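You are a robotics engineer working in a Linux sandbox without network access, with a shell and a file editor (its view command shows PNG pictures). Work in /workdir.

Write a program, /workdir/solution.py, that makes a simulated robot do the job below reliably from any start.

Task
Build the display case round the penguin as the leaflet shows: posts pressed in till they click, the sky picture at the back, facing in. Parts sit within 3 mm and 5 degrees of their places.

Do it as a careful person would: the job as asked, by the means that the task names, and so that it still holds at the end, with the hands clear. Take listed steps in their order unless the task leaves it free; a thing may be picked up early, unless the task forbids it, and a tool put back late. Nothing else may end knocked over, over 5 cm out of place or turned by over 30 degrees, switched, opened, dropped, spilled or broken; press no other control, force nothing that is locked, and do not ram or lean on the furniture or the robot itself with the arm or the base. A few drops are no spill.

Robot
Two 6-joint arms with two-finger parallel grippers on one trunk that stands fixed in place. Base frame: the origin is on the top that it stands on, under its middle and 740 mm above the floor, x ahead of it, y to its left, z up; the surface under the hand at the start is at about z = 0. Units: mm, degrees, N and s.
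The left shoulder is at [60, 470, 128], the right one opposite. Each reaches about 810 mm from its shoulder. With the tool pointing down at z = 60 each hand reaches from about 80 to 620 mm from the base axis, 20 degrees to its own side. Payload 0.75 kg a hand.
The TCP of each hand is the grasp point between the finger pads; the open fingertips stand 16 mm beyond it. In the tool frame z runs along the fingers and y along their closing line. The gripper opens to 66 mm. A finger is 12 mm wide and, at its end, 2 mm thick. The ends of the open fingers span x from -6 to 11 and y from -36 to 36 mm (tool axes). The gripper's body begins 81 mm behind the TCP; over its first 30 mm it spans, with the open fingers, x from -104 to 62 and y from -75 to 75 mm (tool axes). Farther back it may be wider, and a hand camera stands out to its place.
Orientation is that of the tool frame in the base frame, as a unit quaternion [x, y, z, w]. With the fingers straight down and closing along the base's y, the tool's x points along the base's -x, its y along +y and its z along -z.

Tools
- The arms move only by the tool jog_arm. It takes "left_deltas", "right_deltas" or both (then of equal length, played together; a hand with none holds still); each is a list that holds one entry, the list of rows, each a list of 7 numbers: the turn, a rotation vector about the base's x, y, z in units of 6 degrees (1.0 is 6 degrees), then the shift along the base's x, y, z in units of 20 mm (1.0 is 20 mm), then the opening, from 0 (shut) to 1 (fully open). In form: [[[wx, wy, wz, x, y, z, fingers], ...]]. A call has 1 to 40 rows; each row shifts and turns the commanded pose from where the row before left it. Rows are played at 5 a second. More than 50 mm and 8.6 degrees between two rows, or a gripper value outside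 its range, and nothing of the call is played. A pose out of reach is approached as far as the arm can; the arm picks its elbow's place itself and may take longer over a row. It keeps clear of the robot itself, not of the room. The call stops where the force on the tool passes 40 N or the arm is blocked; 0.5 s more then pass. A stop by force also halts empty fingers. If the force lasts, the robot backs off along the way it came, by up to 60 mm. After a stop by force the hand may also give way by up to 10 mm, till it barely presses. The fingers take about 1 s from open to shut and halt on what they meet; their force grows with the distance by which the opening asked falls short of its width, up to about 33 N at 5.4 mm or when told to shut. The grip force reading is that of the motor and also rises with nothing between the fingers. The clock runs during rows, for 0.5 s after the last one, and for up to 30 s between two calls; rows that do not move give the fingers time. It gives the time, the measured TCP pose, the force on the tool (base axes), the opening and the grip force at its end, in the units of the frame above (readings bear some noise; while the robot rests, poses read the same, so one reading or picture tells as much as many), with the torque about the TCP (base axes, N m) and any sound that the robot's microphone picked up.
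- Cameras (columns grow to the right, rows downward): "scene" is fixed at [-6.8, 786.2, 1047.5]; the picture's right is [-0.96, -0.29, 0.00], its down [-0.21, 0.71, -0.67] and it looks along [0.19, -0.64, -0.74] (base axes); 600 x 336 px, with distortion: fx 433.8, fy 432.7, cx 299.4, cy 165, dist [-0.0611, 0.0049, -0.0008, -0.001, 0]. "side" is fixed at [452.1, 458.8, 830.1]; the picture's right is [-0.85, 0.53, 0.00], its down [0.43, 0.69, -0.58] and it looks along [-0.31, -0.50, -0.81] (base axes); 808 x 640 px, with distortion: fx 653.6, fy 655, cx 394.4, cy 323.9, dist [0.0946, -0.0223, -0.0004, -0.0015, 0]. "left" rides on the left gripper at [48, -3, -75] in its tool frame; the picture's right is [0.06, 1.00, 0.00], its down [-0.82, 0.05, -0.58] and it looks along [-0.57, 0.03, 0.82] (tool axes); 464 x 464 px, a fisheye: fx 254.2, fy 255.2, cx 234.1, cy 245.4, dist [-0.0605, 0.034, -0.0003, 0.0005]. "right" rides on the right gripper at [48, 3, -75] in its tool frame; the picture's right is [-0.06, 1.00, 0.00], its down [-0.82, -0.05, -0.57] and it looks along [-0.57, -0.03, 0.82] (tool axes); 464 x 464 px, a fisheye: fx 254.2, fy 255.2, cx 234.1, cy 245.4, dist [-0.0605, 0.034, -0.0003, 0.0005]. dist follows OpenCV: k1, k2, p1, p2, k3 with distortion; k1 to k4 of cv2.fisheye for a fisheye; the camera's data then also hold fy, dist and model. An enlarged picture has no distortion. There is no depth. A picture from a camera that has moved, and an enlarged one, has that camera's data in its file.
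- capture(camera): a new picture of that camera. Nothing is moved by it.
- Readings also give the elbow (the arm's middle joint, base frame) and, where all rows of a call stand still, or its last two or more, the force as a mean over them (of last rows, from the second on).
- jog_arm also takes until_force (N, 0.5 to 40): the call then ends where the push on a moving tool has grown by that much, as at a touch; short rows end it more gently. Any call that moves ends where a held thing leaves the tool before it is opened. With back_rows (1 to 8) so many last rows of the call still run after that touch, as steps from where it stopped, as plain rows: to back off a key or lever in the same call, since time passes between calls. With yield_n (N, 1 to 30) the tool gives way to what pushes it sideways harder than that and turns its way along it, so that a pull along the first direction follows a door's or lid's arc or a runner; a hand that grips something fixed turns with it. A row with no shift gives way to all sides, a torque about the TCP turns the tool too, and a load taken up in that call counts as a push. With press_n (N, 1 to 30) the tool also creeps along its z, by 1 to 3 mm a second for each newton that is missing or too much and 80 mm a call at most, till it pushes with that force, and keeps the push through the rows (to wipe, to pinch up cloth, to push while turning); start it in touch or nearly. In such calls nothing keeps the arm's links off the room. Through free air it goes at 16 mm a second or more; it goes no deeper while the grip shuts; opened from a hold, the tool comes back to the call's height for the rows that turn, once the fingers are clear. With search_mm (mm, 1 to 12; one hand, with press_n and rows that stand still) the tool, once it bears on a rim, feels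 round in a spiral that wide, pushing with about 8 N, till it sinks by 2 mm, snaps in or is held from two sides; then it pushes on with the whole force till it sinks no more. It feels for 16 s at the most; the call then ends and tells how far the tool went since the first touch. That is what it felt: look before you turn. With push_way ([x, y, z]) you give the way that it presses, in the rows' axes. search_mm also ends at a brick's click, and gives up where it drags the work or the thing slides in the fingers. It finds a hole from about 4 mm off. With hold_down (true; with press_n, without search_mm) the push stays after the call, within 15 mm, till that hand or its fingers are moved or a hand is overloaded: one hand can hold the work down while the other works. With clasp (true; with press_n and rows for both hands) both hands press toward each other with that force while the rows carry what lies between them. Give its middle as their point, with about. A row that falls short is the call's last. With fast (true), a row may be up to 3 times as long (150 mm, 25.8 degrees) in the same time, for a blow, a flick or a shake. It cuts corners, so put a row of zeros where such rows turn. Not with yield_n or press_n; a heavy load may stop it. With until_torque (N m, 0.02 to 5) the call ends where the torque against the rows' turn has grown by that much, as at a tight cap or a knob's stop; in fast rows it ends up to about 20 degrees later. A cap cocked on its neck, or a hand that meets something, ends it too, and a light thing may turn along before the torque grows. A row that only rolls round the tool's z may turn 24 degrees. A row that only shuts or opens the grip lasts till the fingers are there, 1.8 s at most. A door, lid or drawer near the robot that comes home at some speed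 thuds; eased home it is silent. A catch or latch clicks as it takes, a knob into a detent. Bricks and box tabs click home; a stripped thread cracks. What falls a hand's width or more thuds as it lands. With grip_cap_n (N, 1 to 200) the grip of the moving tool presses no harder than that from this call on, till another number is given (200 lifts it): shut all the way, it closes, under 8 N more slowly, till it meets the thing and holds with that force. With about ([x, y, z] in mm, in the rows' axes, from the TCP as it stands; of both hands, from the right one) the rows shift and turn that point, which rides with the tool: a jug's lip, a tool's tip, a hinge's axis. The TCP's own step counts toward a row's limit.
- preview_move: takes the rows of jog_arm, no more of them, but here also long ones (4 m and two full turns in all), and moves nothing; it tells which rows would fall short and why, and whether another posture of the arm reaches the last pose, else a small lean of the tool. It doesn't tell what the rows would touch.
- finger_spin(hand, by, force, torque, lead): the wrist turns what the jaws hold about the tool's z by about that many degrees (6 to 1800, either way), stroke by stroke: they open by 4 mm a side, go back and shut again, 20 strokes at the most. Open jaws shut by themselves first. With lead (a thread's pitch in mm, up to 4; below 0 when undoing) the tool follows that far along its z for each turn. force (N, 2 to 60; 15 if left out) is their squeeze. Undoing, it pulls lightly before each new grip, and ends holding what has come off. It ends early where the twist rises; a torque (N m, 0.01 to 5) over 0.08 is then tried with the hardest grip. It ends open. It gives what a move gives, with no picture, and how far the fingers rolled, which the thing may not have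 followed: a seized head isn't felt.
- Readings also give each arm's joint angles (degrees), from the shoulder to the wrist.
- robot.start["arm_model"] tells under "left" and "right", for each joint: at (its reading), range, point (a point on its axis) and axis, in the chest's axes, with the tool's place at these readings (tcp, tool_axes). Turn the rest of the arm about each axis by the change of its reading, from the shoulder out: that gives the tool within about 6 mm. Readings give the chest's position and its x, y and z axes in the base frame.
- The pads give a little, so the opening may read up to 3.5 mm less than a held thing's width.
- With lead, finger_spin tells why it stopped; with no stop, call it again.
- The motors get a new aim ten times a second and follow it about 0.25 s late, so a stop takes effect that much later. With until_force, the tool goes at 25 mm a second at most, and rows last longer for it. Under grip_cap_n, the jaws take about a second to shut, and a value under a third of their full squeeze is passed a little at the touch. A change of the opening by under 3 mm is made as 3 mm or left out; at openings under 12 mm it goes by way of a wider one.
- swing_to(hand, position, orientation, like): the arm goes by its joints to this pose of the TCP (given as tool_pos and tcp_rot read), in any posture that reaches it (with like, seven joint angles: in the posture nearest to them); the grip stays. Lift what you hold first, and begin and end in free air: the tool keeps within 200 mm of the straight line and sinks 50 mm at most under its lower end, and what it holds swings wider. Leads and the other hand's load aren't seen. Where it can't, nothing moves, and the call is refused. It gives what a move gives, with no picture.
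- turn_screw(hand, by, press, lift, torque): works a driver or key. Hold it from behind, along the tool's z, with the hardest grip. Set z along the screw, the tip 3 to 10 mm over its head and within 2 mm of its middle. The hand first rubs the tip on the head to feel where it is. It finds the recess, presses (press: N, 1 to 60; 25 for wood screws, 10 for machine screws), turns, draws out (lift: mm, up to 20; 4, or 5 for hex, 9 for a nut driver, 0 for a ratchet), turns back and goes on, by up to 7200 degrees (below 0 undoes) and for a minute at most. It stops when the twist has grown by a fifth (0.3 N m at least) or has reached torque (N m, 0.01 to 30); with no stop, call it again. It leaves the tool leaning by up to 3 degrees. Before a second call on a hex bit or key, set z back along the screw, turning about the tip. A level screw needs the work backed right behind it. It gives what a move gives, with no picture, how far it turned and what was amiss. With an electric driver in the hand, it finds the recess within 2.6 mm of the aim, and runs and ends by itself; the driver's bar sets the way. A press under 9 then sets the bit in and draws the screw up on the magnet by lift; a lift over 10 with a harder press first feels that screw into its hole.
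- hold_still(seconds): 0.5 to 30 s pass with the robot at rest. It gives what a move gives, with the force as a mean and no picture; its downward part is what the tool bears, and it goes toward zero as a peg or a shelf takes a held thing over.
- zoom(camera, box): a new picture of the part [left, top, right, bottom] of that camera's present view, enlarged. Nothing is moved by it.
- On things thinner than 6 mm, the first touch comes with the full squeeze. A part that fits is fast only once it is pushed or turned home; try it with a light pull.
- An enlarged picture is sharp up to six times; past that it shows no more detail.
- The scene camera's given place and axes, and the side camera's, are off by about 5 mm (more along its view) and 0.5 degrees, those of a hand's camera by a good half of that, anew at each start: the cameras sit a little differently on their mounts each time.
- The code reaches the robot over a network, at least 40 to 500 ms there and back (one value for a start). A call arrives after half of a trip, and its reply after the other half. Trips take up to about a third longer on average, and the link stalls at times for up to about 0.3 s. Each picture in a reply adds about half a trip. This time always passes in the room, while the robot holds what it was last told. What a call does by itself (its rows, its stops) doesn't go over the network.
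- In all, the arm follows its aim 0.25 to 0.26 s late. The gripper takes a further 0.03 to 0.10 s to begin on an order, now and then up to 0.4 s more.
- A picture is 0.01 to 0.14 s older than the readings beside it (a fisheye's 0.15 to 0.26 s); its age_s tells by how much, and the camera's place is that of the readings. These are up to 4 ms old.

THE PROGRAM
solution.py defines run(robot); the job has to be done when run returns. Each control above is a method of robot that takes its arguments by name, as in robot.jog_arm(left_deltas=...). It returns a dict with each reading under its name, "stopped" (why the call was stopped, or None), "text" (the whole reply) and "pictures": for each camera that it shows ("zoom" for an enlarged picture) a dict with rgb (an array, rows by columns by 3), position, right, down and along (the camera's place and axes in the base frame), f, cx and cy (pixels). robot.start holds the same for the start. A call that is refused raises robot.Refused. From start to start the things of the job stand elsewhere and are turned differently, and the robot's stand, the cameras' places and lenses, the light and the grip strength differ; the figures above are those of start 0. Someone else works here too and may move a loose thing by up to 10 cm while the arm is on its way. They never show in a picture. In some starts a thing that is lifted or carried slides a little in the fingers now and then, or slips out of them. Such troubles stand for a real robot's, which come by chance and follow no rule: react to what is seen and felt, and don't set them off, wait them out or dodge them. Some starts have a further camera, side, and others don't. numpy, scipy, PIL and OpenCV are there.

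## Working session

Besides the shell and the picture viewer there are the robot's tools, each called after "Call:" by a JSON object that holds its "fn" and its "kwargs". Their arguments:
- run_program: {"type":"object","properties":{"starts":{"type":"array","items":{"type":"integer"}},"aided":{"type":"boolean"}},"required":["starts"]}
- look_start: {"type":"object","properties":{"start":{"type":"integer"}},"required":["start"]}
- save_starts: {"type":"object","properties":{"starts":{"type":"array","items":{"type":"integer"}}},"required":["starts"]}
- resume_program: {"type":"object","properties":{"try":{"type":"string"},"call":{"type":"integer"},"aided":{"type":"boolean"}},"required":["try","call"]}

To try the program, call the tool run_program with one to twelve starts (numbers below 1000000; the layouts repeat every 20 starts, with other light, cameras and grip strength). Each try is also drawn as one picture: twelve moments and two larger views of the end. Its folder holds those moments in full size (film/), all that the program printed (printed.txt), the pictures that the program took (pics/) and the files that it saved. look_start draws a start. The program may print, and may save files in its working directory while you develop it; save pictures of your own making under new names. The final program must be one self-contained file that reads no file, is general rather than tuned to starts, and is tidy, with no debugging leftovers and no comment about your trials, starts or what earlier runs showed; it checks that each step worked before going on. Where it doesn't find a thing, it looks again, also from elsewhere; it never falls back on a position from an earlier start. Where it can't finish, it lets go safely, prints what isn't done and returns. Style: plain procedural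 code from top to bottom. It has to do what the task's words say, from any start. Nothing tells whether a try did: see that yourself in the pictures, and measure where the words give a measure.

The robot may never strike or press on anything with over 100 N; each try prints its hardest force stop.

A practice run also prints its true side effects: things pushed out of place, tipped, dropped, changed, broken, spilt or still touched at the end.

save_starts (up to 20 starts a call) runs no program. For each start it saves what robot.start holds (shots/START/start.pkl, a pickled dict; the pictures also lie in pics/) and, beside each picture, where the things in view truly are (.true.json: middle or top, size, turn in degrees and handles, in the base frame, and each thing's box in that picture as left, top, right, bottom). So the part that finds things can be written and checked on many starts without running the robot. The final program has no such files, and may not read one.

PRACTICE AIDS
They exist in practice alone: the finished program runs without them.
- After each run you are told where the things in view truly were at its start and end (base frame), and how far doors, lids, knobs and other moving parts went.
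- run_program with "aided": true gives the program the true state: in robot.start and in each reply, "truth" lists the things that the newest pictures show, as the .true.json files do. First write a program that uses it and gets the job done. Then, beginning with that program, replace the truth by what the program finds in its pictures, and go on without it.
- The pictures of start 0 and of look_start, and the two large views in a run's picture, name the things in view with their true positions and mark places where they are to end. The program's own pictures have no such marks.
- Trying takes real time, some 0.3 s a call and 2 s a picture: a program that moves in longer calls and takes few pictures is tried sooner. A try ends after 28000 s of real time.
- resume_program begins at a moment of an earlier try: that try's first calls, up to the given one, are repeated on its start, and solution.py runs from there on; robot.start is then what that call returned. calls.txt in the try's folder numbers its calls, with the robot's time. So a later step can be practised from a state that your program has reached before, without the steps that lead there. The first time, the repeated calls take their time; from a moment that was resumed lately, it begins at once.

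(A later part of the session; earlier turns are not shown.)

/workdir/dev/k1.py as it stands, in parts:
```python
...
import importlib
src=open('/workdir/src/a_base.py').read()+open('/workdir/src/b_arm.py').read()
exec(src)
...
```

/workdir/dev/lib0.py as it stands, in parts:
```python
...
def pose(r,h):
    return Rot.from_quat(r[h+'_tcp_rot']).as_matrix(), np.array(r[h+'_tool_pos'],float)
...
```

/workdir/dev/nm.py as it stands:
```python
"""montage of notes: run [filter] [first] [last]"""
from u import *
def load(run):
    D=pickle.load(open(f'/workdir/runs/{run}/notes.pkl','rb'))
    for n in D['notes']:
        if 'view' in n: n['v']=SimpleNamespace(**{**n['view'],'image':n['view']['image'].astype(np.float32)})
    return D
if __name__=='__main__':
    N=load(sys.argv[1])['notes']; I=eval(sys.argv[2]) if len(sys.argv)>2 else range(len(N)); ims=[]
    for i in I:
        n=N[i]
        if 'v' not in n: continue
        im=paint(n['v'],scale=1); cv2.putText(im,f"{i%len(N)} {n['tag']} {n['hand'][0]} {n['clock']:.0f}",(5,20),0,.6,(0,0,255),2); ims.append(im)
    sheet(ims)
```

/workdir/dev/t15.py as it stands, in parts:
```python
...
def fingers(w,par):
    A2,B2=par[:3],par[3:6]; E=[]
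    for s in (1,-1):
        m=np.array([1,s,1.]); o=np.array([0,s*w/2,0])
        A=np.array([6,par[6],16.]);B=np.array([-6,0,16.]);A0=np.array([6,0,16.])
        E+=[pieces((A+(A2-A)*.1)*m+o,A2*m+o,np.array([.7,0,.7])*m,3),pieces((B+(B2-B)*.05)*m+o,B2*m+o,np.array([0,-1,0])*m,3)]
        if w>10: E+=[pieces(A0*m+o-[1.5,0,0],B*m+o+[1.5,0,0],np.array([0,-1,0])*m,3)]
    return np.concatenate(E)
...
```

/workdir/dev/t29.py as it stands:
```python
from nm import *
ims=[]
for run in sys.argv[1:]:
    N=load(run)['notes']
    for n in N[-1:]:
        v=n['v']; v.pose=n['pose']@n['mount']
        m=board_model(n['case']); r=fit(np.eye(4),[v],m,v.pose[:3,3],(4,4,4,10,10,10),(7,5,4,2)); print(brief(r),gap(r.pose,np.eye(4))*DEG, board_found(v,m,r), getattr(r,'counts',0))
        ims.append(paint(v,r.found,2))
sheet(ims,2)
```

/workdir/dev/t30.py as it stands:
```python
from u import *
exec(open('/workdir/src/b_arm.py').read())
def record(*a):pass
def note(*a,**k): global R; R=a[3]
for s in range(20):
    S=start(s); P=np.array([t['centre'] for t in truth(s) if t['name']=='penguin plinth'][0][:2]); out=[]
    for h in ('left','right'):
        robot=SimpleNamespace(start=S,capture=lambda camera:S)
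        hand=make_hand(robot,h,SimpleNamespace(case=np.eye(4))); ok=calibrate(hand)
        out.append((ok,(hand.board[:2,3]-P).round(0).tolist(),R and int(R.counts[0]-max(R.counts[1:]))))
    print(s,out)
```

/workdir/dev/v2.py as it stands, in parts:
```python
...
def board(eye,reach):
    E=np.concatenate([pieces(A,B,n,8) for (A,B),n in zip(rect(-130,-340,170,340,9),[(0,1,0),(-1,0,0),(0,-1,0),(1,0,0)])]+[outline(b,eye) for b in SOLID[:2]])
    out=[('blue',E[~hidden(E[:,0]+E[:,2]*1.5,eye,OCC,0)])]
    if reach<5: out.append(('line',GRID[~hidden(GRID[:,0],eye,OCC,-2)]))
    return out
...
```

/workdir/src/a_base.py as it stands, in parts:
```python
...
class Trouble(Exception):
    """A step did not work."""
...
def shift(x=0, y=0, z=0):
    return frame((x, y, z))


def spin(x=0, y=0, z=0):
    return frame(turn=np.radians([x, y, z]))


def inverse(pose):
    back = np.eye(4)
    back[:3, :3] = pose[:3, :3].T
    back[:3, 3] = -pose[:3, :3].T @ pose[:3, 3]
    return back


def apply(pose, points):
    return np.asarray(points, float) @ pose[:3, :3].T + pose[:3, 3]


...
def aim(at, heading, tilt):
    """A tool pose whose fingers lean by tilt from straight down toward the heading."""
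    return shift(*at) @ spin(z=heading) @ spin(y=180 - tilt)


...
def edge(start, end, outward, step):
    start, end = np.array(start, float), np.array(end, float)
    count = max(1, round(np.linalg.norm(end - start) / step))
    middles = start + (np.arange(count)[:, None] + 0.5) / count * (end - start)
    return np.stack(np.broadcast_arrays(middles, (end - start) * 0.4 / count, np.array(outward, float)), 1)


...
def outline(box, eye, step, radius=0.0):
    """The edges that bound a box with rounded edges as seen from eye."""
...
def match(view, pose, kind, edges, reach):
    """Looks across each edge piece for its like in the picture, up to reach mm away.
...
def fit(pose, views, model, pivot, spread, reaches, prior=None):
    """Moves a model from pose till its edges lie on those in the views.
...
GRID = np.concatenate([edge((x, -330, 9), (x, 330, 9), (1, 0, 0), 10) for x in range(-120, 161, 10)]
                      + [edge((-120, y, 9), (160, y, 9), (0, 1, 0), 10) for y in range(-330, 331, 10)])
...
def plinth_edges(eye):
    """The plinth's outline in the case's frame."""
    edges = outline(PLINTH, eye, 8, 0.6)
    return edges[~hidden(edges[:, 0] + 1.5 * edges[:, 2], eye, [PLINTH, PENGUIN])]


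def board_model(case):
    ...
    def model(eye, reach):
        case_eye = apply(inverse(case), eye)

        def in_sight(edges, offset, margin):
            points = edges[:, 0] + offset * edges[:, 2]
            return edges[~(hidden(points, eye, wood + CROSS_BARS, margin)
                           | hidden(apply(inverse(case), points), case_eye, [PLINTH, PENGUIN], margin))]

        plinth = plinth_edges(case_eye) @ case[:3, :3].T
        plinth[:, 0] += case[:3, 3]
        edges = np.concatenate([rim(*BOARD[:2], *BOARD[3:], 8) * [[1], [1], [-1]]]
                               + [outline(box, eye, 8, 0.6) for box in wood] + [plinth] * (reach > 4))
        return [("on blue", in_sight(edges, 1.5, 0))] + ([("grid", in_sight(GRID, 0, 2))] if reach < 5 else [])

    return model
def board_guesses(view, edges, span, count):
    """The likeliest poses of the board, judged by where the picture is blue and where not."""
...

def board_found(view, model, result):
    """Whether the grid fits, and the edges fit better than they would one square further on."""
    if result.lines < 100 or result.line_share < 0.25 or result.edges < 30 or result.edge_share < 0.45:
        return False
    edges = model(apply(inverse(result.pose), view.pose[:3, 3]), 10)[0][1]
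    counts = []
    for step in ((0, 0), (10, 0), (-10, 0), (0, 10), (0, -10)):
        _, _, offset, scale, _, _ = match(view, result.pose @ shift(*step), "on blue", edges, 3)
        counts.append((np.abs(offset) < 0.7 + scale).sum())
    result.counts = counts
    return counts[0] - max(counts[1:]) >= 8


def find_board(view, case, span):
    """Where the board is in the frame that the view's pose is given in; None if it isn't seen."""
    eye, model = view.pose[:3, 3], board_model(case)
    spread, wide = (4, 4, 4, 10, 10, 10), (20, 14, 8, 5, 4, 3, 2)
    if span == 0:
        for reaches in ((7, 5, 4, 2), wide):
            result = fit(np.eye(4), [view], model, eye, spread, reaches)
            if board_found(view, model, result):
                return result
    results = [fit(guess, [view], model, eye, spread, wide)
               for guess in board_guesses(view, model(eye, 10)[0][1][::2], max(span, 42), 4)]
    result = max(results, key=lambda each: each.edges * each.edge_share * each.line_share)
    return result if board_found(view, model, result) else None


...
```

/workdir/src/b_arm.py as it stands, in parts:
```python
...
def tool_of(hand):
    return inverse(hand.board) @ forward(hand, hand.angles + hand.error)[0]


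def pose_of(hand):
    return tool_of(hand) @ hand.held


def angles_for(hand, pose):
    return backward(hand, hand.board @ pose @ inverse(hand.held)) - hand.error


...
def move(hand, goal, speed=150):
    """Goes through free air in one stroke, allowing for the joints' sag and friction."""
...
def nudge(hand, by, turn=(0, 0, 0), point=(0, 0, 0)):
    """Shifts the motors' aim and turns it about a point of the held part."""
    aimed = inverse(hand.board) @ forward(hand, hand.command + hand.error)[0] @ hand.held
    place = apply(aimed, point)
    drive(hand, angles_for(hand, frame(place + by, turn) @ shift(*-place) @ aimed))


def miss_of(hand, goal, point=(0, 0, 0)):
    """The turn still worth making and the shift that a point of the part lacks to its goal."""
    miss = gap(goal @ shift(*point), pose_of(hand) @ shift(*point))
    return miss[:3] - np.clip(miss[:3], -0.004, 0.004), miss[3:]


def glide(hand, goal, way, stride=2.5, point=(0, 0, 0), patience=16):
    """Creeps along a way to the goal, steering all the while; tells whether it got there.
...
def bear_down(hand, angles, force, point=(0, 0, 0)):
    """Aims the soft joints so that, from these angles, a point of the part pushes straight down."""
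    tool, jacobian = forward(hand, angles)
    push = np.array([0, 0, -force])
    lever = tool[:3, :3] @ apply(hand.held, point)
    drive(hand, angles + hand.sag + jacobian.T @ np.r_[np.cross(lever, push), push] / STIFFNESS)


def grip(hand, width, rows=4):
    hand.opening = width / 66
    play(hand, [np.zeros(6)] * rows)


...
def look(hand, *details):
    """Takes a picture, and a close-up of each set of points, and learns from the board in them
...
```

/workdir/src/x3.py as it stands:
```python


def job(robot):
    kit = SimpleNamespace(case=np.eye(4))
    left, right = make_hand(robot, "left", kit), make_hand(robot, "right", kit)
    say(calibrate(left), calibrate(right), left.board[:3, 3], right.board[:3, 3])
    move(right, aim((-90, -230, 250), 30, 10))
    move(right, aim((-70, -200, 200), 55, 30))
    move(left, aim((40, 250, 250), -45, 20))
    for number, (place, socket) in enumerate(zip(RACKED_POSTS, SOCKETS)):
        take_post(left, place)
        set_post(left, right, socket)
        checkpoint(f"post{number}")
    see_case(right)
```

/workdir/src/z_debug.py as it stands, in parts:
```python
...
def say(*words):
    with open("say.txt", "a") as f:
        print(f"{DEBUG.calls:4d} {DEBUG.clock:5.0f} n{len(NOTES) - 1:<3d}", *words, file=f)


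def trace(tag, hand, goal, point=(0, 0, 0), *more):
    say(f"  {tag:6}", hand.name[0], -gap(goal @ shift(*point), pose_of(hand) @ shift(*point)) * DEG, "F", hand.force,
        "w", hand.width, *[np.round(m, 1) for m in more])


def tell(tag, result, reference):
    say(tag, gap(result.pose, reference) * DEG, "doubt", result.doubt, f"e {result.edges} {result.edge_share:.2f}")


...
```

View /workdir/dev/t.png

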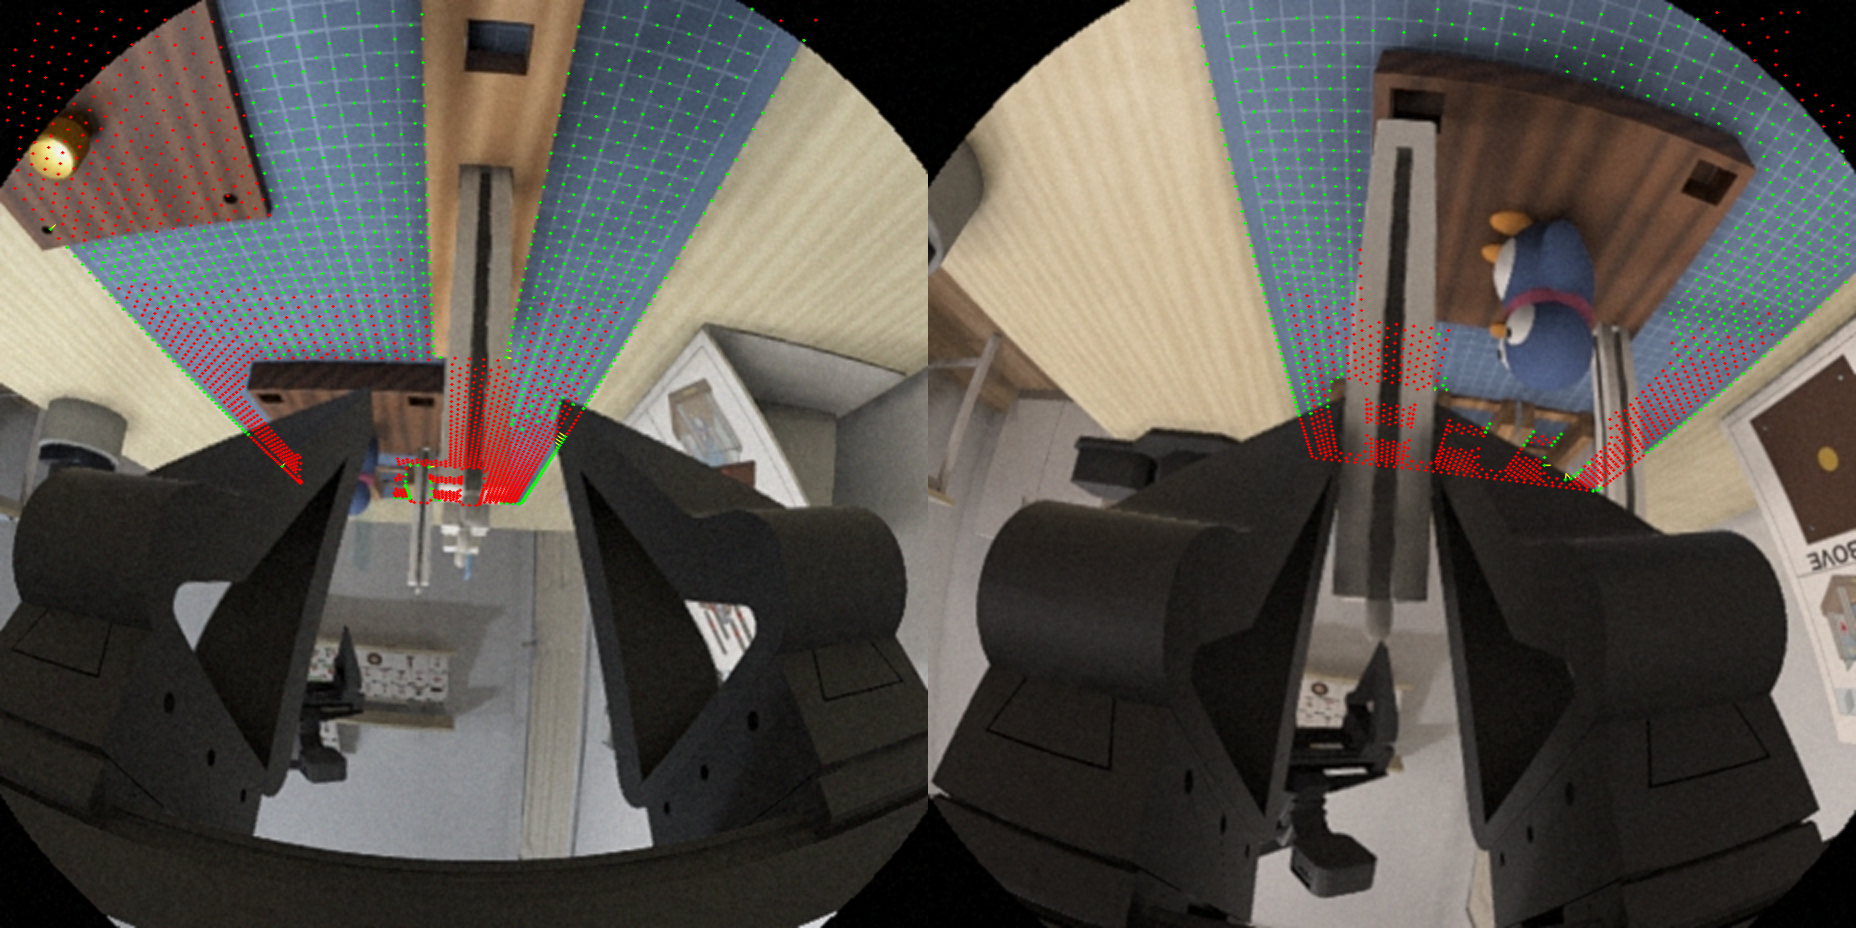

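```bash
cd /workdir/src; python3 - <<'E'
s=open('a_base.py').read()
a=s.index('def board_found'); b=s.index('def find_board')
s=s[:a]+'''def board_found(view, model, result):
    """Whether the grid fits, and the edges fit better than they would one square further on."""
    if result.lines < 100 or result.line_share < 0.25 or result.edges < 30 or result.edge_share < 0.4:
        return False
    eye = apply(inverse(result.pose), view.pose[:3, 3])
    edges = model(eye, 10)[0][1]
    lead = 0 if np.linalg.norm((eye - view.pose[:3, 3])[:2]) < 4 else 5
    result.counts = []
    for axis in np.eye(3)[:2]:
        counts = []
        for step in (0, 10, -10):
            found = match(view, result.pose @ shift(*axis * step), "on blue", edges[np.abs(edges[:, 1] @ axis) < 1], 3)
            counts.append(0 if found is None else ((np.abs(found[2]) < 0.7 + found[3]) & (found[3] > 0.4)).sum())
        result.counts.append(counts)
        if counts[0] - max(counts[1:]) < lead:
            return False
    return True


'''+s[b:]
open('a_base.py','w').write(s)
E
cat > c_posts.py <<'E'


# ---------------------------------------------------------------- the posts

DOWN = (0, 0, -1)
POST_HOLD = aim((0, 0, 95), -90, 42) @ shift(z=-10)
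POST_LEAN = spin(x=-3.5, y=-3.5)


def see_case(hand):
    """Follows the plinth, which stands loose on the board. Gives the close-up of it."""
    case = hand.kit.case
    view = look(hand, apply(case, [(x, y, z) for x in (-70, 70) for y in (-70, 70) for z in (9, 70)]))[1]
    result = fit(case, [view], lambda eye, reach: [("walnut", plinth_edges(eye))], case[:3, 3],
                 (0.01, 0.01, 5, 5, 5, 0.01), (10, 6, 4, 2.5, 1.5))
    tell("case", result, case)
    if result.edges < 25 or result.edge_share < 0.45:
        raise Trouble("the plinth is not where it was")
    hand.kit.case = result.pose
    return view


def post_model(eye, reach):
    """The lower part of a post: its outline and, if one faces the eye, a groove."""
    body = outline((-8, -8, 0, 8, 8, 124), eye, 4, 0.5)
    bearing = np.degrees(np.arctan2(eye[1], eye[0]))
    facing = 90 * round(bearing / 90)
    groove = np.concatenate([edge((8, 2.2 * side, 16), (8, 2.2 * side, 72), (0, side, 0), 8) for side in (1, -1)])
    model = [("any", body[body[:, 0, 2] < 72])]
    return model + [("dark", groove @ spin(z=facing)[:3, :3].T)] * int(abs(bearing - facing) < 15)


def see_held_post(hand, other):
    """Finds, from both hands' cameras, how the post sits in the fingers."""
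    views = [see_case(other), look(hand, apply(pose_of(hand), [(0, 0, -25), (0, 0, 75)]))[1]]
    post = pose_of(hand)
    result = fit(post, views, post_model, apply(post, (0, 0, 90)), (1.5, 0.5, 0.3, 0.7, 0.7, 1.5), (4, 3, 2, 1.2, 0.8))
    tell("post", result, post)
    hand.held = inverse(tool_of(hand)) @ result.pose


def take_post(hand, place):
    post = shift(*place, 9)
    hold = post @ POST_HOLD
    move(hand, shift(0, 30, 80) @ hold)
    look(hand)
    grip(hand, 40, 1)
    move(hand, shift(0, 20, 24) @ hold, 80)
    look(hand)
    glide(hand, hold, (0, -20, -24), 6)
    grip(hand, 14, 4)
    grip(hand, 0, 3)
    trace("taken", hand, hold, (0, 0, 0), hand.reply[hand.name + "_grasp_force"])
    hand.held = inverse(tool_of(hand)) @ post
    move(hand, shift(z=35) @ post, 40)
    move(hand, shift(z=152) @ post)


def enter_socket(hand, socket):
    """Leads a leaning post in by the low corner of its foot; tells whether it went in."""
    glide(hand, socket @ shift(0.9, -0.9, 0.5) @ POST_LEAN, DOWN, 3)
    return glide(hand, socket @ shift(-0.2, 0.2, -7) @ POST_LEAN, DOWN, 1.6, patience=12)


def press_post(hand, socket):
    """Sets an entered post upright and presses it down; tells whether it clicked."""
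    hand.heard = ""
    for _ in range(8):
        turn, miss = miss_of(hand, socket)
        if np.abs(turn).max() < 0.008:
            break
        nudge(hand, np.array([0, 0, -1.0 if miss[2] < 11 else 0]), 0.6 * turn)
        trace("right", hand, socket)
    for force in range(6, 37, 3):
        upright = shift(*-miss_of(hand, socket)[1]) @ socket
        bear_down(hand, angles_for(hand, upright), force)
        trace("press", hand, socket, (0, 0, 0), force)
        if "snap" in hand.heard or miss_of(hand, socket)[1][2] > 17:
            break
    bear_down(hand, hand.angles, 0)
    trace("eased", hand, socket)
    return "snap" in hand.heard


def set_post(hand, other, place):
    kit = hand.kit
    seat = shift(*place, 31)
    move(hand, kit.case @ shift(place[0], max(place[1], 0), 161))
    look(hand)
    for attempt in range(4):
        move(hand, kit.case @ seat @ shift(z=45) @ POST_LEAN, 100)
        move(hand, kit.case @ seat @ shift(0.9, -0.9, 18) @ POST_LEAN, 60)
        see_held_post(hand, other)
        if enter_socket(hand, kit.case @ seat):
            break
    clicked = press_post(hand, kit.case @ seat)
    say("clicked", clicked, "attempt", attempt)
    hand.held = np.eye(4)
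    grip(hand, 40, 4)
    move(hand, shift(0, 20, 90) @ pose_of(hand), 80)
E
cat a_base.py b_arm.py c_posts.py z_debug.py x3.py > ../solution.py; cd ../dev; sed -i 's/R and int(R.counts\[0\]-max(R.counts\[1:\]))/R and [int(c[0]-max(c[1:])) for c in R.counts]/' t30.py; python3 t30.py | tr -d '\n' | sed 's/\.0//g; s/(True, /(/g'; echo; cat > t31.py <<'E'
from nm import *
for run in sys.argv[1:]:
    out=[]
    for n in load(run)['notes']:
        if n['tag'] not in('look','lost') or n['v'].dist is None: continue
        v=n['v']; v.pose=n['pose']@n['mount']
        b=find_board(v,n['case'],0)
        out.append(b and [int(c[0]-max(c[1:])) for c in b.counts])
    print(run,out)
E
python3 t31.py 016_start1 016_start7
```

```text
0 [([3, 6], [174, 74]), ([-2, 8], [197, 97])]1 [([4, 6], [186, 52]), ([6, -4], [221, 93])]2 [([-0, -4], [267, 91]), ([1, 1], [221, 94])]3 [([2, -5], [265, 94]), ([0, 3], [211, 107])]4 [([1, 2], [127, 31]), ([3, -5], [203, 108])]5 [([1, -6], [251, 97]), ([2, -2], [204, 99])]6 [([1, -1], [227, 86]), ([0, 2], [207, 104])]7 [([3, -5], [224, 79]), ([0, 3], [212, 75])]8 [([-3, 2], [125, 22]), ([6, 3], [248, 116])]9 [([3, 4], [196, 76]), ([1, 5], [253, 120])]10 [([-2, -8], [159, 54]), ([3, -4], [209, 108])]11 [([7, 2], [254, 88]), ([-2, 1], [224, 94])]12 [([-1, 2], [145, 56]), ([5, -12], [267, 104])]13 [([3, 3], [140, 44]), ([2, -1], [169, 84])]14 [([0, -3], [235, 73]), ([-0, 3], [235, 102])]15 [([2, 0], [137, 29]), ([3, 2], [169, 99])]16 [([-4, -10], [138, 51]), ([-1, 1], [221, 91])]17 [([2, 0], [191, 59]), ([6, -7], [227, 97])]18 [([0, 5], [126, 46]), ([-5, 5], [228, 114])]19 [([-1, -5], [201, 38]), ([3, 3], [233, 87])]
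016_start1 [[159, 42], [116, 36], [152, 32], [147, 71], [144, 35], [169, 14], [135, 8]]
016_start7 [[164, 40], [109, 44], [145, 34], [150, 59], [130, 34], [147, 58], [134, 34], [166, 17], [137, 8], [144, 28], [147, 58], [111, 33], [195, 14], [134, 12], [163, 17], [153, 60], None]
```

```bash
cd /workdir/dev; python3 t29.py 016_start7 | sed 's/np.int64//g'
```

```text
e 96 0.58 l 469 0.95 [-0.09 -0.26  0.34  1.41  2.15  0.28] False [[(108), (11), (5)], [(16), (2), (20)]]
```

```bash
cd /workdir/src; python3 - <<'E'
s=open('a_base.py').read()
s=s.replace('''                               + [outline(box, eye, 8, 0.6) for box in wood] + [plinth] * (reach > 4))
        return [("on blue", in_sight(edges, 1.5, 0))] + ([("grid", in_sight(GRID, 0, 2))] if reach < 5 else [])
''','''                               + [outline(box, eye, 8, 0.6) for box in wood])
        return [("on blue", in_sight(edges, 1.5, 0)),
                ("grid", in_sight(GRID, 0, 2)) if reach < 5 else ("walnut", in_sight(plinth, 1.5, 0))]
''')
s=s.replace('''    edges = model(eye, 10)[0][1]
    lead''','''    parts = model(eye, 10)
    lead''')
s=s.replace('''            found = match(view, result.pose @ shift(*axis * step), "on blue", edges[np.abs(edges[:, 1] @ axis) < 1], 3)
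            counts.append(0 if found is None else ((np.abs(found[2]) < 0.7 + found[3]) & (found[3] > 0.4)).sum())
''','''            found = [match(view, result.pose @ shift(*axis * step), kind, edges[np.abs(edges[:, 1] @ axis) < 1], 3)
                     for kind, edges in parts]
            counts.append(sum(((np.abs(each[2]) < 0.7 + each[3]) & (each[3] > 0.4)).sum() for each in found if each))
''')
s=s.replace('''    results = [fit(guess, [view], model, eye, spread, wide)
               for guess in board_guesses(view, model(eye, 10)[0][1][::2], max(span, 42), 4)]
''','''    edges = np.concatenate([edges for _, edges in model(eye, 10)])[::2]
    results = [fit(guess, [view], model, eye, spread, wide) for guess in board_guesses(view, edges, max(span, 42), 4)]
''')
open('a_base.py','w').write(s)
E
cat a_base.py b_arm.py c_posts.py z_debug.py x3.py > ../solution.py; cd ../dev; python3 t30.py | grep -c 'True.*True'; python3 t31.py 016_start1 016_start7 011_start4 2>&1 | tail -3
```

```text
20
    b=find_board(v,n['case'],0)
                   ~^^^^^^^^
KeyError: 'case'
```

```bash
cd /workdir/dev; python3 t31.py 016_start1 016_start7
```

```text
016_start1 [[162, 55], [115, 44], [153, 33], [157, 81], [141, 35], [176, 25], [140, 22]]
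016_start7 [[159, 57], [116, 51], [144, 34], [153, 73], [128, 34], [152, 72], [130, 34], [175, 25], [131, 23], [142, 28], [145, 74], [111, 33], [205, 18], [137, 23], [160, 16], [159, 75], [93, 17]]
```

Call:
{"fn": "run_program", "kwargs": {"starts": [1,7,15]}}

```text
start 1: the program ran to its end; ended at 235 s after 199 calls; force stops 0; side effects: none; picture: runs/017_start1/film.png
truly, at the start (base frame, mm): sky pane middle [420.0, -165.0, 68.0], turned -90.0 degrees; clear pane middle [360.0, -165.0, 68.0], turned -90.0 degrees; clear pane middle [300.0, -165.0, 68.0], turned -90.0 degrees; clear pane middle [240.0, -165.0, 68.0], turned -90.0 degrees; case lid middle [256.0, 329.0, 22.0], turned -93.0 degrees; grooved corner post middle [405.0, 340.0, 75.0], turned -90.0 degrees; grooved corner post middle [405.0, 285.0, 75.0], turned -90.0 degrees; grooved corner post middle [405.0, 230.0, 75.0], turned -90.0 degrees; grooved corner post middle [405.0, 175.0, 75.0], turned -90.0 degrees; penguin plinth middle [325.0, 50.0, 54.0], turned -90.0 degrees; blue work board middle [345.0, 50.0, 16.0], turned -90.0 degrees; display case leaflet middle [634.0, -26.0, 133.0], turned -90.0 degrees; clay doughnut middle [290.0, 630.0, 9.0], turned 90.0 degrees
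truly, at the end (base frame, mm): sky pane middle [420.0, -165.0, 68.0], turned -90.0 degrees; clear pane middle [360.0, -165.0, 68.0], turned -90.0 degrees; clear pane middle [300.0, -165.0, 68.0], turned -90.0 degrees; clear pane middle [240.0, -165.0, 68.0], turned -90.0 degrees; case lid middle [256.0, 329.0, 22.0], turned -93.0 degrees; grooved corner post middle [376.0, 0.0, 83.0], turned -89.0 degrees; grooved corner post middle [272.0, 0.0, 83.0], turned -90.0 degrees; grooved corner post middle [272.0, 104.0, 83.0], turned -90.0 degrees; grooved corner post middle [376.0, 104.0, 83.0], turned -90.0 degrees; penguin plinth middle [324.0, 52.0, 54.0], turned -90.0 degrees; blue work board middle [345.0, 50.0, 16.0], turned -90.0 degrees; display case leaflet middle [634.0, -26.0, 133.0], turned -90.0 degrees

start 7: the program ran to its end; ended at 248 s after 197 calls; force stops 0; side effects: none; picture: runs/017_start7/film.png
truly, at the start (base frame, mm): sky pane middle [420.0, -265.0, 68.0], turned -90.0 degrees; clear pane middle [360.0, -265.0, 68.0], turned -90.0 degrees; clear pane middle [300.0, -265.0, 68.0], turned -90.0 degrees; clear pane middle [240.0, -265.0, 68.0], turned -90.0 degrees; case lid middle [263.0, 218.0, 22.0], turned 65.0 degrees; grooved corner post middle [405.0, 240.0, 75.0], turned -90.0 degrees; grooved corner post middle [405.0, 185.0, 75.0], turned -90.0 degrees; grooved corner post middle [405.0, 130.0, 75.0], turned -90.0 degrees; grooved corner post middle [405.0, 75.0, 75.0], turned -90.0 degrees; penguin plinth middle [325.0, -50.0, 54.0], turned -90.0 degrees; blue work board middle [345.0, -50.0, 16.0], turned -90.0 degrees; display case leaflet middle [628.0, 3.0, 133.0], turned -91.0 degrees
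truly, at the end (base frame, mm): sky pane middle [420.0, -265.0, 68.0], turned -90.0 degrees; clear pane middle [360.0, -265.0, 68.0], turned -90.0 degrees; clear pane middle [300.0, -265.0, 68.0], turned -90.0 degrees; clear pane middle [240.0, -265.0, 68.0], turned -90.0 degrees; case lid middle [263.0, 218.0, 22.0], turned 65.0 degrees; grooved corner post middle [374.0, -102.0, 83.0], turned -91.0 degrees; grooved corner post middle [270.0, -100.0, 83.0], turned -91.0 degrees; grooved corner post middle [272.0, 4.0, 83.0], turned -91.0 degrees; grooved corner post middle [376.0, 2.0, 83.0], turned -91.0 degrees; penguin plinth middle [323.0, -49.0, 54.0], turned -91.0 degrees; blue work board middle [345.0, -50.0, 16.0], turned -90.0 degrees; display case leaflet middle [628.0, 3.0, 133.0], turned -91.0 degrees

start 15: the program ran to its end; ended at 232 s after 204 calls; force stops 0; side effects: none; picture: runs/017_start15/film.png
truly, at the start (base frame, mm): sky pane middle [370.0, -215.0, 68.0], turned -90.0 degrees; clear pane middle [310.0, -215.0, 68.0], turned -90.0 degrees; clear pane middle [250.0, -215.0, 68.0], turned -90.0 degrees; clear pane middle [190.0, -215.0, 68.0], turned -90.0 degrees; case lid middle [247.0, 255.0, 22.0], turned -10.0 degrees; grooved corner post middle [355.0, 290.0, 75.0], turned -90.0 degrees; grooved corner post middle [355.0, 235.0, 75.0], turned -90.0 degrees; grooved corner post middle [355.0, 180.0, 75.0], turned -90.0 degrees; grooved corner post middle [355.0, 125.0, 75.0], turned -90.0 degrees; penguin plinth middle [275.0, 0.0, 54.0], turned -90.0 degrees; blue work board middle [295.0, 0.0, 16.0], turned -90.0 degrees; display case leaflet middle [590.0, 2.0, 133.0], turned -89.0 degrees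; clay doughnut middle [240.0, 580.0, 9.0], turned 90.0 degrees
truly, at the end (base frame, mm): sky pane middle [370.0, -215.0, 68.0], turned -90.0 degrees; clear pane middle [310.0, -215.0, 68.0], turned -90.0 degrees; clear pane middle [250.0, -215.0, 68.0], turned -90.0 degrees; clear pane middle [190.0, -215.0, 68.0], turned -90.0 degrees; case lid middle [247.0, 255.0, 22.0], turned -10.0 degrees; grooved corner post middle [327.0, -50.0, 83.0], turned -89.0 degrees; grooved corner post middle [223.0, -51.0, 83.0], turned -89.0 degrees; grooved corner post middle [222.0, 53.0, 83.0], turned -90.0 degrees; grooved corner post middle [326.0, 54.0, 83.0], turned -90.0 degrees; penguin plinth middle [275.0, 2.0, 54.0], turned -89.0 degrees; blue work board middle [295.0, 0.0, 16.0], turned -90.0 degrees; display case leaflet middle [590.0, 2.0, 133.0], turned -89.0 degrees
```

```bash
cd /workdir/runs; for s in 1 7 15; do echo == $s; grep -B1 -E 'post \[|eased|TROUBLE' 017_start$s/say.txt | grep -v '^--' | cut -c1-110 ; done
```

```text
== 1
  27    39 n6   case [-0.    0.   -0.01 -0.13  0.16 -0.  ] doubt [0.01 0.01 0.08 0.06 0.09 0.01] e 52 0.93
  29    39 n8   post [-0.02 -1.08 -0.    1.38  0.3   0.42] doubt [0.18 0.08 0.27 0.09 0.22 0.11] e 89 0.91
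  49    61 n8     press  l [ -0.35  -0.58  -0.01   0.41   0.64 -13.38] F [ 1.  -4.2 12.3] w 15.1 12
  50    62 n8     eased  l [ -0.54  -0.42  -0.06   0.23   0.32 -13.51] F [ 3.4 -2.9  1.8] w 15.1
  74    95 n13  case [-0.   -0.    0.08 -0.47  1.24 -0.  ] doubt [0.01 0.01 0.08 0.08 0.09 0.01] e 41 0.73
  76    95 n15  post [-0.46 -0.84  0.16  0.7   0.23  0.13] doubt [0.28 0.07 0.2  0.08 0.37 0.12] e 109 0.97
  95   116 n15    press  l [  0.    -0.33  -0.19   0.3    1.4  -13.79] F [-1.6  0.1 18.3] w 15.1 18
  96   117 n15    eased  l [ -0.33  -0.18  -0.23  -0.04   0.39 -13.73] F [-0.7 -0.5 -0.2] w 15.1
 120   149 n20  case [-0.   -0.   -0.02 -0.09  0.02 -0.  ] doubt [0.01 0.01 0.08 0.06 0.09 0.01] e 50 0.89
 122   149 n22  post [ 0.16 -0.9  -0.06  0.55  0.59  0.93] doubt [0.37 0.08 0.25 0.09 0.49 0.15] e 72 0.64
 146   175 n22    press  l [  0.35  -0.61  -0.74   0.92   4.7  -12.87] F [ 1.2 -5.  21.7] w 15.1 21
 147   176 n22    eased  l [  0.38  -0.64  -0.82   0.67   4.95 -12.87] F [ 1.8 -5.6 -2.3] w 15.1
 171   206 n27  case [-0.    0.   -0.28 -0.37  0.21 -0.  ] doubt [0.01 0.01 0.08 0.06 0.09 0.01] e 47 0.84
 173   206 n29  post [-0.7   0.6   0.01 -0.93 -1.06 -1.21] doubt [0.29 0.08 0.28 0.09 0.33 0.26] e 78 0.83
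 194   228 n29    press  l [ 0.19 -0.65 -0.43 -0.86  1.31 -7.08] F [ 0.9 -4.3 16.6] w 15.1 18
 195   230 n29    eased  l [ 0.22 -0.56 -0.21 -0.2   1.47 -7.68] F [ 3.8 -1.9 -1.2] w 15.1
== 7
  28    43 n6   case [ 0.    0.   -0.03 -0.1   0.12 -0.  ] doubt [0.01 0.01 0.07 0.06 0.09 0.01] e 47 0.84
  30    43 n8   post [-0.08 -0.49 -0.02  0.88  0.88  0.  ] doubt [0.18 0.08 0.27 0.09 0.22 0.11] e 90 0.92
  47    63 n8     press  l [ -0.13  -0.48  -0.08   0.6    1.67 -13.74] F [ 2.2 -2.  13.3] w 15.2 12
  48    64 n8     eased  l [ -0.52  -0.68   0.13   0.84   0.18 -13.91] F [ 2.3 -3.7  2.4] w 15.2
  72    99 n13  case [-0.    0.    0.03 -0.02  0.06 -0.  ] doubt [0.01 0.01 0.07 0.06 0.09 0.01] e 44 0.79
  74    99 n15  post [-0.66 -0.64  0.05  0.96 -0.02  0.46] doubt [0.29 0.07 0.2  0.08 0.39 0.12] e 101 0.90
  94   122 n15    press  l [ -0.28  -0.41  -0.12  -1.87   2.33 -14.38] F [ 2.1 -6.  12.2] w 15.2 12
  95   124 n15    eased  l [ -0.28  -0.41  -0.11  -2.07   2.13 -14.58] F [ 0.8 -2.1  2.5] w 15.2
 120   159 n20  case [-0.   -0.   -1.18 -1.75  0.83 -0.  ] doubt [0.01 0.01 0.07 0.06 0.09 0.01] e 47 0.82
 122   159 n22  post [-1.   -0.35 -0.02  0.22 -0.85 -0.55] doubt [0.39 0.08 0.27 0.09 0.48 0.31] e 61 0.54
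 144   185 n22    press  l [ -0.18   0.52   0.09  -0.4    0.9  -15.12] F [-2.7  2.5 15.8] w 15.2 15
 145   186 n22    eased  l [ -0.29   0.56  -0.01  -0.73   0.21 -15.28] F [-0.1  1.6 -0.7] w 15.2
 169   217 n27  case [-0.    0.   -0.06 -0.01  0.04 -0.  ] doubt [0.01 0.01 0.07 0.06 0.09 0.01] e 47 0.82
 171   217 n29  post [ 0.26 -0.16  0.13  0.69  0.72  0.96] doubt [0.27 0.08 0.26 0.09 0.35 0.13] e 91 0.99
 192   242 n29    press  l [ -0.18  -0.12   0.14   0.14   1.9  -13.95] F [ 0.2 -1.9 12.3] w 15.2 12
 193   243 n29    eased  l [ -0.42  -0.38   0.19   0.5    0.37 -14.15] F [ 1.5 -3.7 -1. ] w 15.2
== 15
  28    39 n6   case [-0.    0.   -0.01 -0.13  0.12 -0.  ] doubt [0.01 0.01 0.08 0.07 0.09 0.01] e 44 0.77
  30    39 n8   post [-0.17 -0.45 -0.17  1.29  0.18  0.29] doubt [0.18 0.08 0.27 0.09 0.21 0.11] e 90 0.92
  54    64 n8     press  l [ -0.08  -0.37  -0.15   0.46   1.25 -14.29] F [ 1.1 -2.7 23.4] w 15.1 21
  55    66 n8     eased  l [ -0.03  -0.41  -0.05   0.64   1.13 -14.19] F [ 0.7 -0.7 -0.7] w 15.1
  79    98 n13  case [-0.    0.    0.27 -0.26  1.03 -0.  ] doubt [0.01 0.01 0.11 0.11 0.09 0.01] e 31 0.54
  81    98 n15  post [-0.65 -0.53  0.13  0.91 -0.45  0.18] doubt [0.28 0.07 0.19 0.07 0.39 0.12] e 104 0.93
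 104   122 n15    press  l [  0.08  -0.4   -0.02   0.03   0.74 -14.18] F [-1.1  1.9 21.9] w 15.1 21
 105   123 n15    eased  l [  0.    -0.33  -0.05   0.11   0.21 -14.08] F [-0.5  0.3 -0.3] w 15.1
 129   154 n20  case [-0.    0.   -0.08 -0.05  0.07 -0.  ] doubt [0.01 0.01 0.08 0.07 0.09 0.01] e 40 0.70
 131   154 n22  post [-0.51 -0.4   0.18  1.85 -0.75 -0.95] doubt [0.33 0.07 0.21 0.07 0.43 0.19] e 90 0.80
 152   176 n22    press  l [ -0.2   -0.59  -0.13   0.41   5.21 -13.55] F [ 0.5 -2.3 18.2] w 15.1 18
 153   177 n22    eased  l [ -0.27  -0.57  -0.3    0.38   4.68 -13.55] F [ 1.3 -3.1 -2.3] w 15.1
 177   205 n27  case [-0.    0.    0.03  0.07  0.25 -0.  ] doubt [0.01 0.01 0.08 0.07 0.09 0.01] e 39 0.68
 179   205 n29  post [-0.1  -0.12  0.03  1.04  0.45  0.64] doubt [0.26 0.08 0.26 0.08 0.32 0.14] e 84 0.90
 199   226 n29    press  l [  0.12  -0.37  -0.04   0.1    4.81 -13.75] F [ 3.5 -3.8 12.8] w 15.1 12
 200   226 n29    eased  l [  0.12  -0.32   0.11   0.01   4.81 -13.75] F [ 2.6 -3.   0.7] w 15.1
```

```bash
cd /workdir/runs; sed -n '/CHECKPOINT post2/,$p' 017_start1/say.txt | tail -n +7 | cut -c1-120; cd ../dev; python3 nm.py 017_start1 '[21,22,26,27,28,29,30,31]'
```

```text
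 160   192 n24    glide  l [ 0.24  0.25 -0.04 -0.97  0.93  0.66] F [-0.7  0.6  0.5] w 40.3 0
 161   193 n24    glide  l [ 0.38  0.39 -0.1  -0.86  0.52 -0.02] F [-1.6  0.7  1.5] w 40.3 0.4
 163   197 n24    taken  l [ 0.23  0.15  0.17 -0.05 -0.73 -0.3 ] F [-1.8  0.6  0.7] w 15.1 25.3
 171   206 n27  case [-0.    0.   -0.28 -0.37  0.21 -0.  ] doubt [0.01 0.01 0.08 0.06 0.09 0.01] e 47 0.84
 173   206 n29  post [-0.7   0.6   0.01 -0.93 -1.06 -1.21] doubt [0.29 0.08 0.28 0.09 0.33 0.26] e 78 0.83
 174   208 n29    glide  l [-0.78  0.6   0.33 -0.35 -2.14 13.69] F [ 0.9 -0.8  1.4] w 15.1 0
 175   209 n29    glide  l [-0.41  0.38  0.25 -0.19 -0.75 10.36] F [ 1.9 -0.8  1.8] w 15.1 0
 176   210 n29    glide  l [-0.41  0.13  0.08 -0.12 -0.63  8.46] F [ 0.9 -0.8  2.2] w 15.1 1.1
 177   211 n29    glide  l [-0.12  0.2   0.05 -0.66 -0.09  5.32] F [0.5 0.2 1.9] w 15.1 1.0
 178   212 n29    glide  l [-0.22  0.16  0.15 -0.17 -0.62  4.53] F [-0.3  1.6  3.9] w 15.1 2.6
 179   213 n29    glide  l [-0.54  0.26  0.37  0.37 -1.03  4.54] F [-0.8  2.6  6.9] w 15.1 4.6
 180   214 n29    glide  l [-0.72  0.15  0.5   1.   -1.79  4.48] F [-1.3  2.2  8.5] w 15.1 6.6
 181   215 n29    glide  l [-0.83  0.1   0.6   1.1  -2.35  4.5 ] F [-1.5  2.6 11.4] w 15.1 8.6
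 182   216 n29    glide  l [-0.79  0.07  0.53  0.84 -2.4   4.4 ] F [-1.8  1.6 10.6] w 15.1 10.6
 183   217 n29    glide  l [-0.75 -0.04  0.48  0.93 -2.22  4.21] F [-1.6  1.9 12.5] w 15.1 12.3
 184   218 n29    glide  l [ 0.47 -0.26 -0.64 -1.01  0.32 -5.34] F [ 2.4 -2.1  3.1] w 15.1 4.7
 185   219 n29    glide  l [ 0.45 -0.3  -0.72  0.02 -0.71  1.65] F [ 2.3 -2.1  5. ] w 15.1 0.7
 186   220 n29    glide  l [ 0.04  0.07 -0.09  0.05 -0.97  0.52] F [1.1 0.  8.3] w 15.1 0.8
 187   221 n29    right  l [-1.75 -2.25 -0.26 -0.81  0.74 -6.48] F [-1.1 -0.7  7.6] w 15.1
 188   222 n29    right  l [-0.87 -0.76 -0.12 -0.7   0.56 -6.24] F [-1.5  1.8  8.4] w 15.1
 189   223 n29    right  l [-0.46 -0.08  0.58 -0.51  0.44 -6.61] F [-3.3  1.3 10.6] w 15.1
 190   224 n29    press  l [-0.14 -0.48 -0.49 -0.88  1.02 -6.33] F [-1.7  0.7  2.9] w 15.1 6
 191   226 n29    press  l [-0.04 -0.44 -0.59 -1.07  1.29 -6.43] F [ 2.1 -2.7  9. ] w 15.1 9
 192   226 n29    press  l [-0.12 -0.4  -0.26 -1.01  1.18 -6.52] F [-1.1 -0.3 11.8] w 15.1 12
 193   228 n29    press  l [ 0.05 -0.43 -0.34 -1.05  1.36 -6.51] F [-0.4  0.  15.6] w 15.1 15
 194   228 n29     !! left snap None
 194   228 n29    press  l [ 0.19 -0.65 -0.43 -0.86  1.31 -7.08] F [ 0.9 -4.3 16.6] w 15.1 18
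 195   230 n29    eased  l [ 0.22 -0.56 -0.21 -0.2   1.47 -7.68] F [ 3.8 -1.9 -1.2] w 15.1
 195   230 n29  clicked True attempt 0
 197   234 n29  CHECKPOINT post3
 199   234 n31  case [-0.    0.    0.4   0.15  0.43 -0.  ] doubt [0.01 0.01 0.08 0.06 0.09 0.01] e 47 0.84
```

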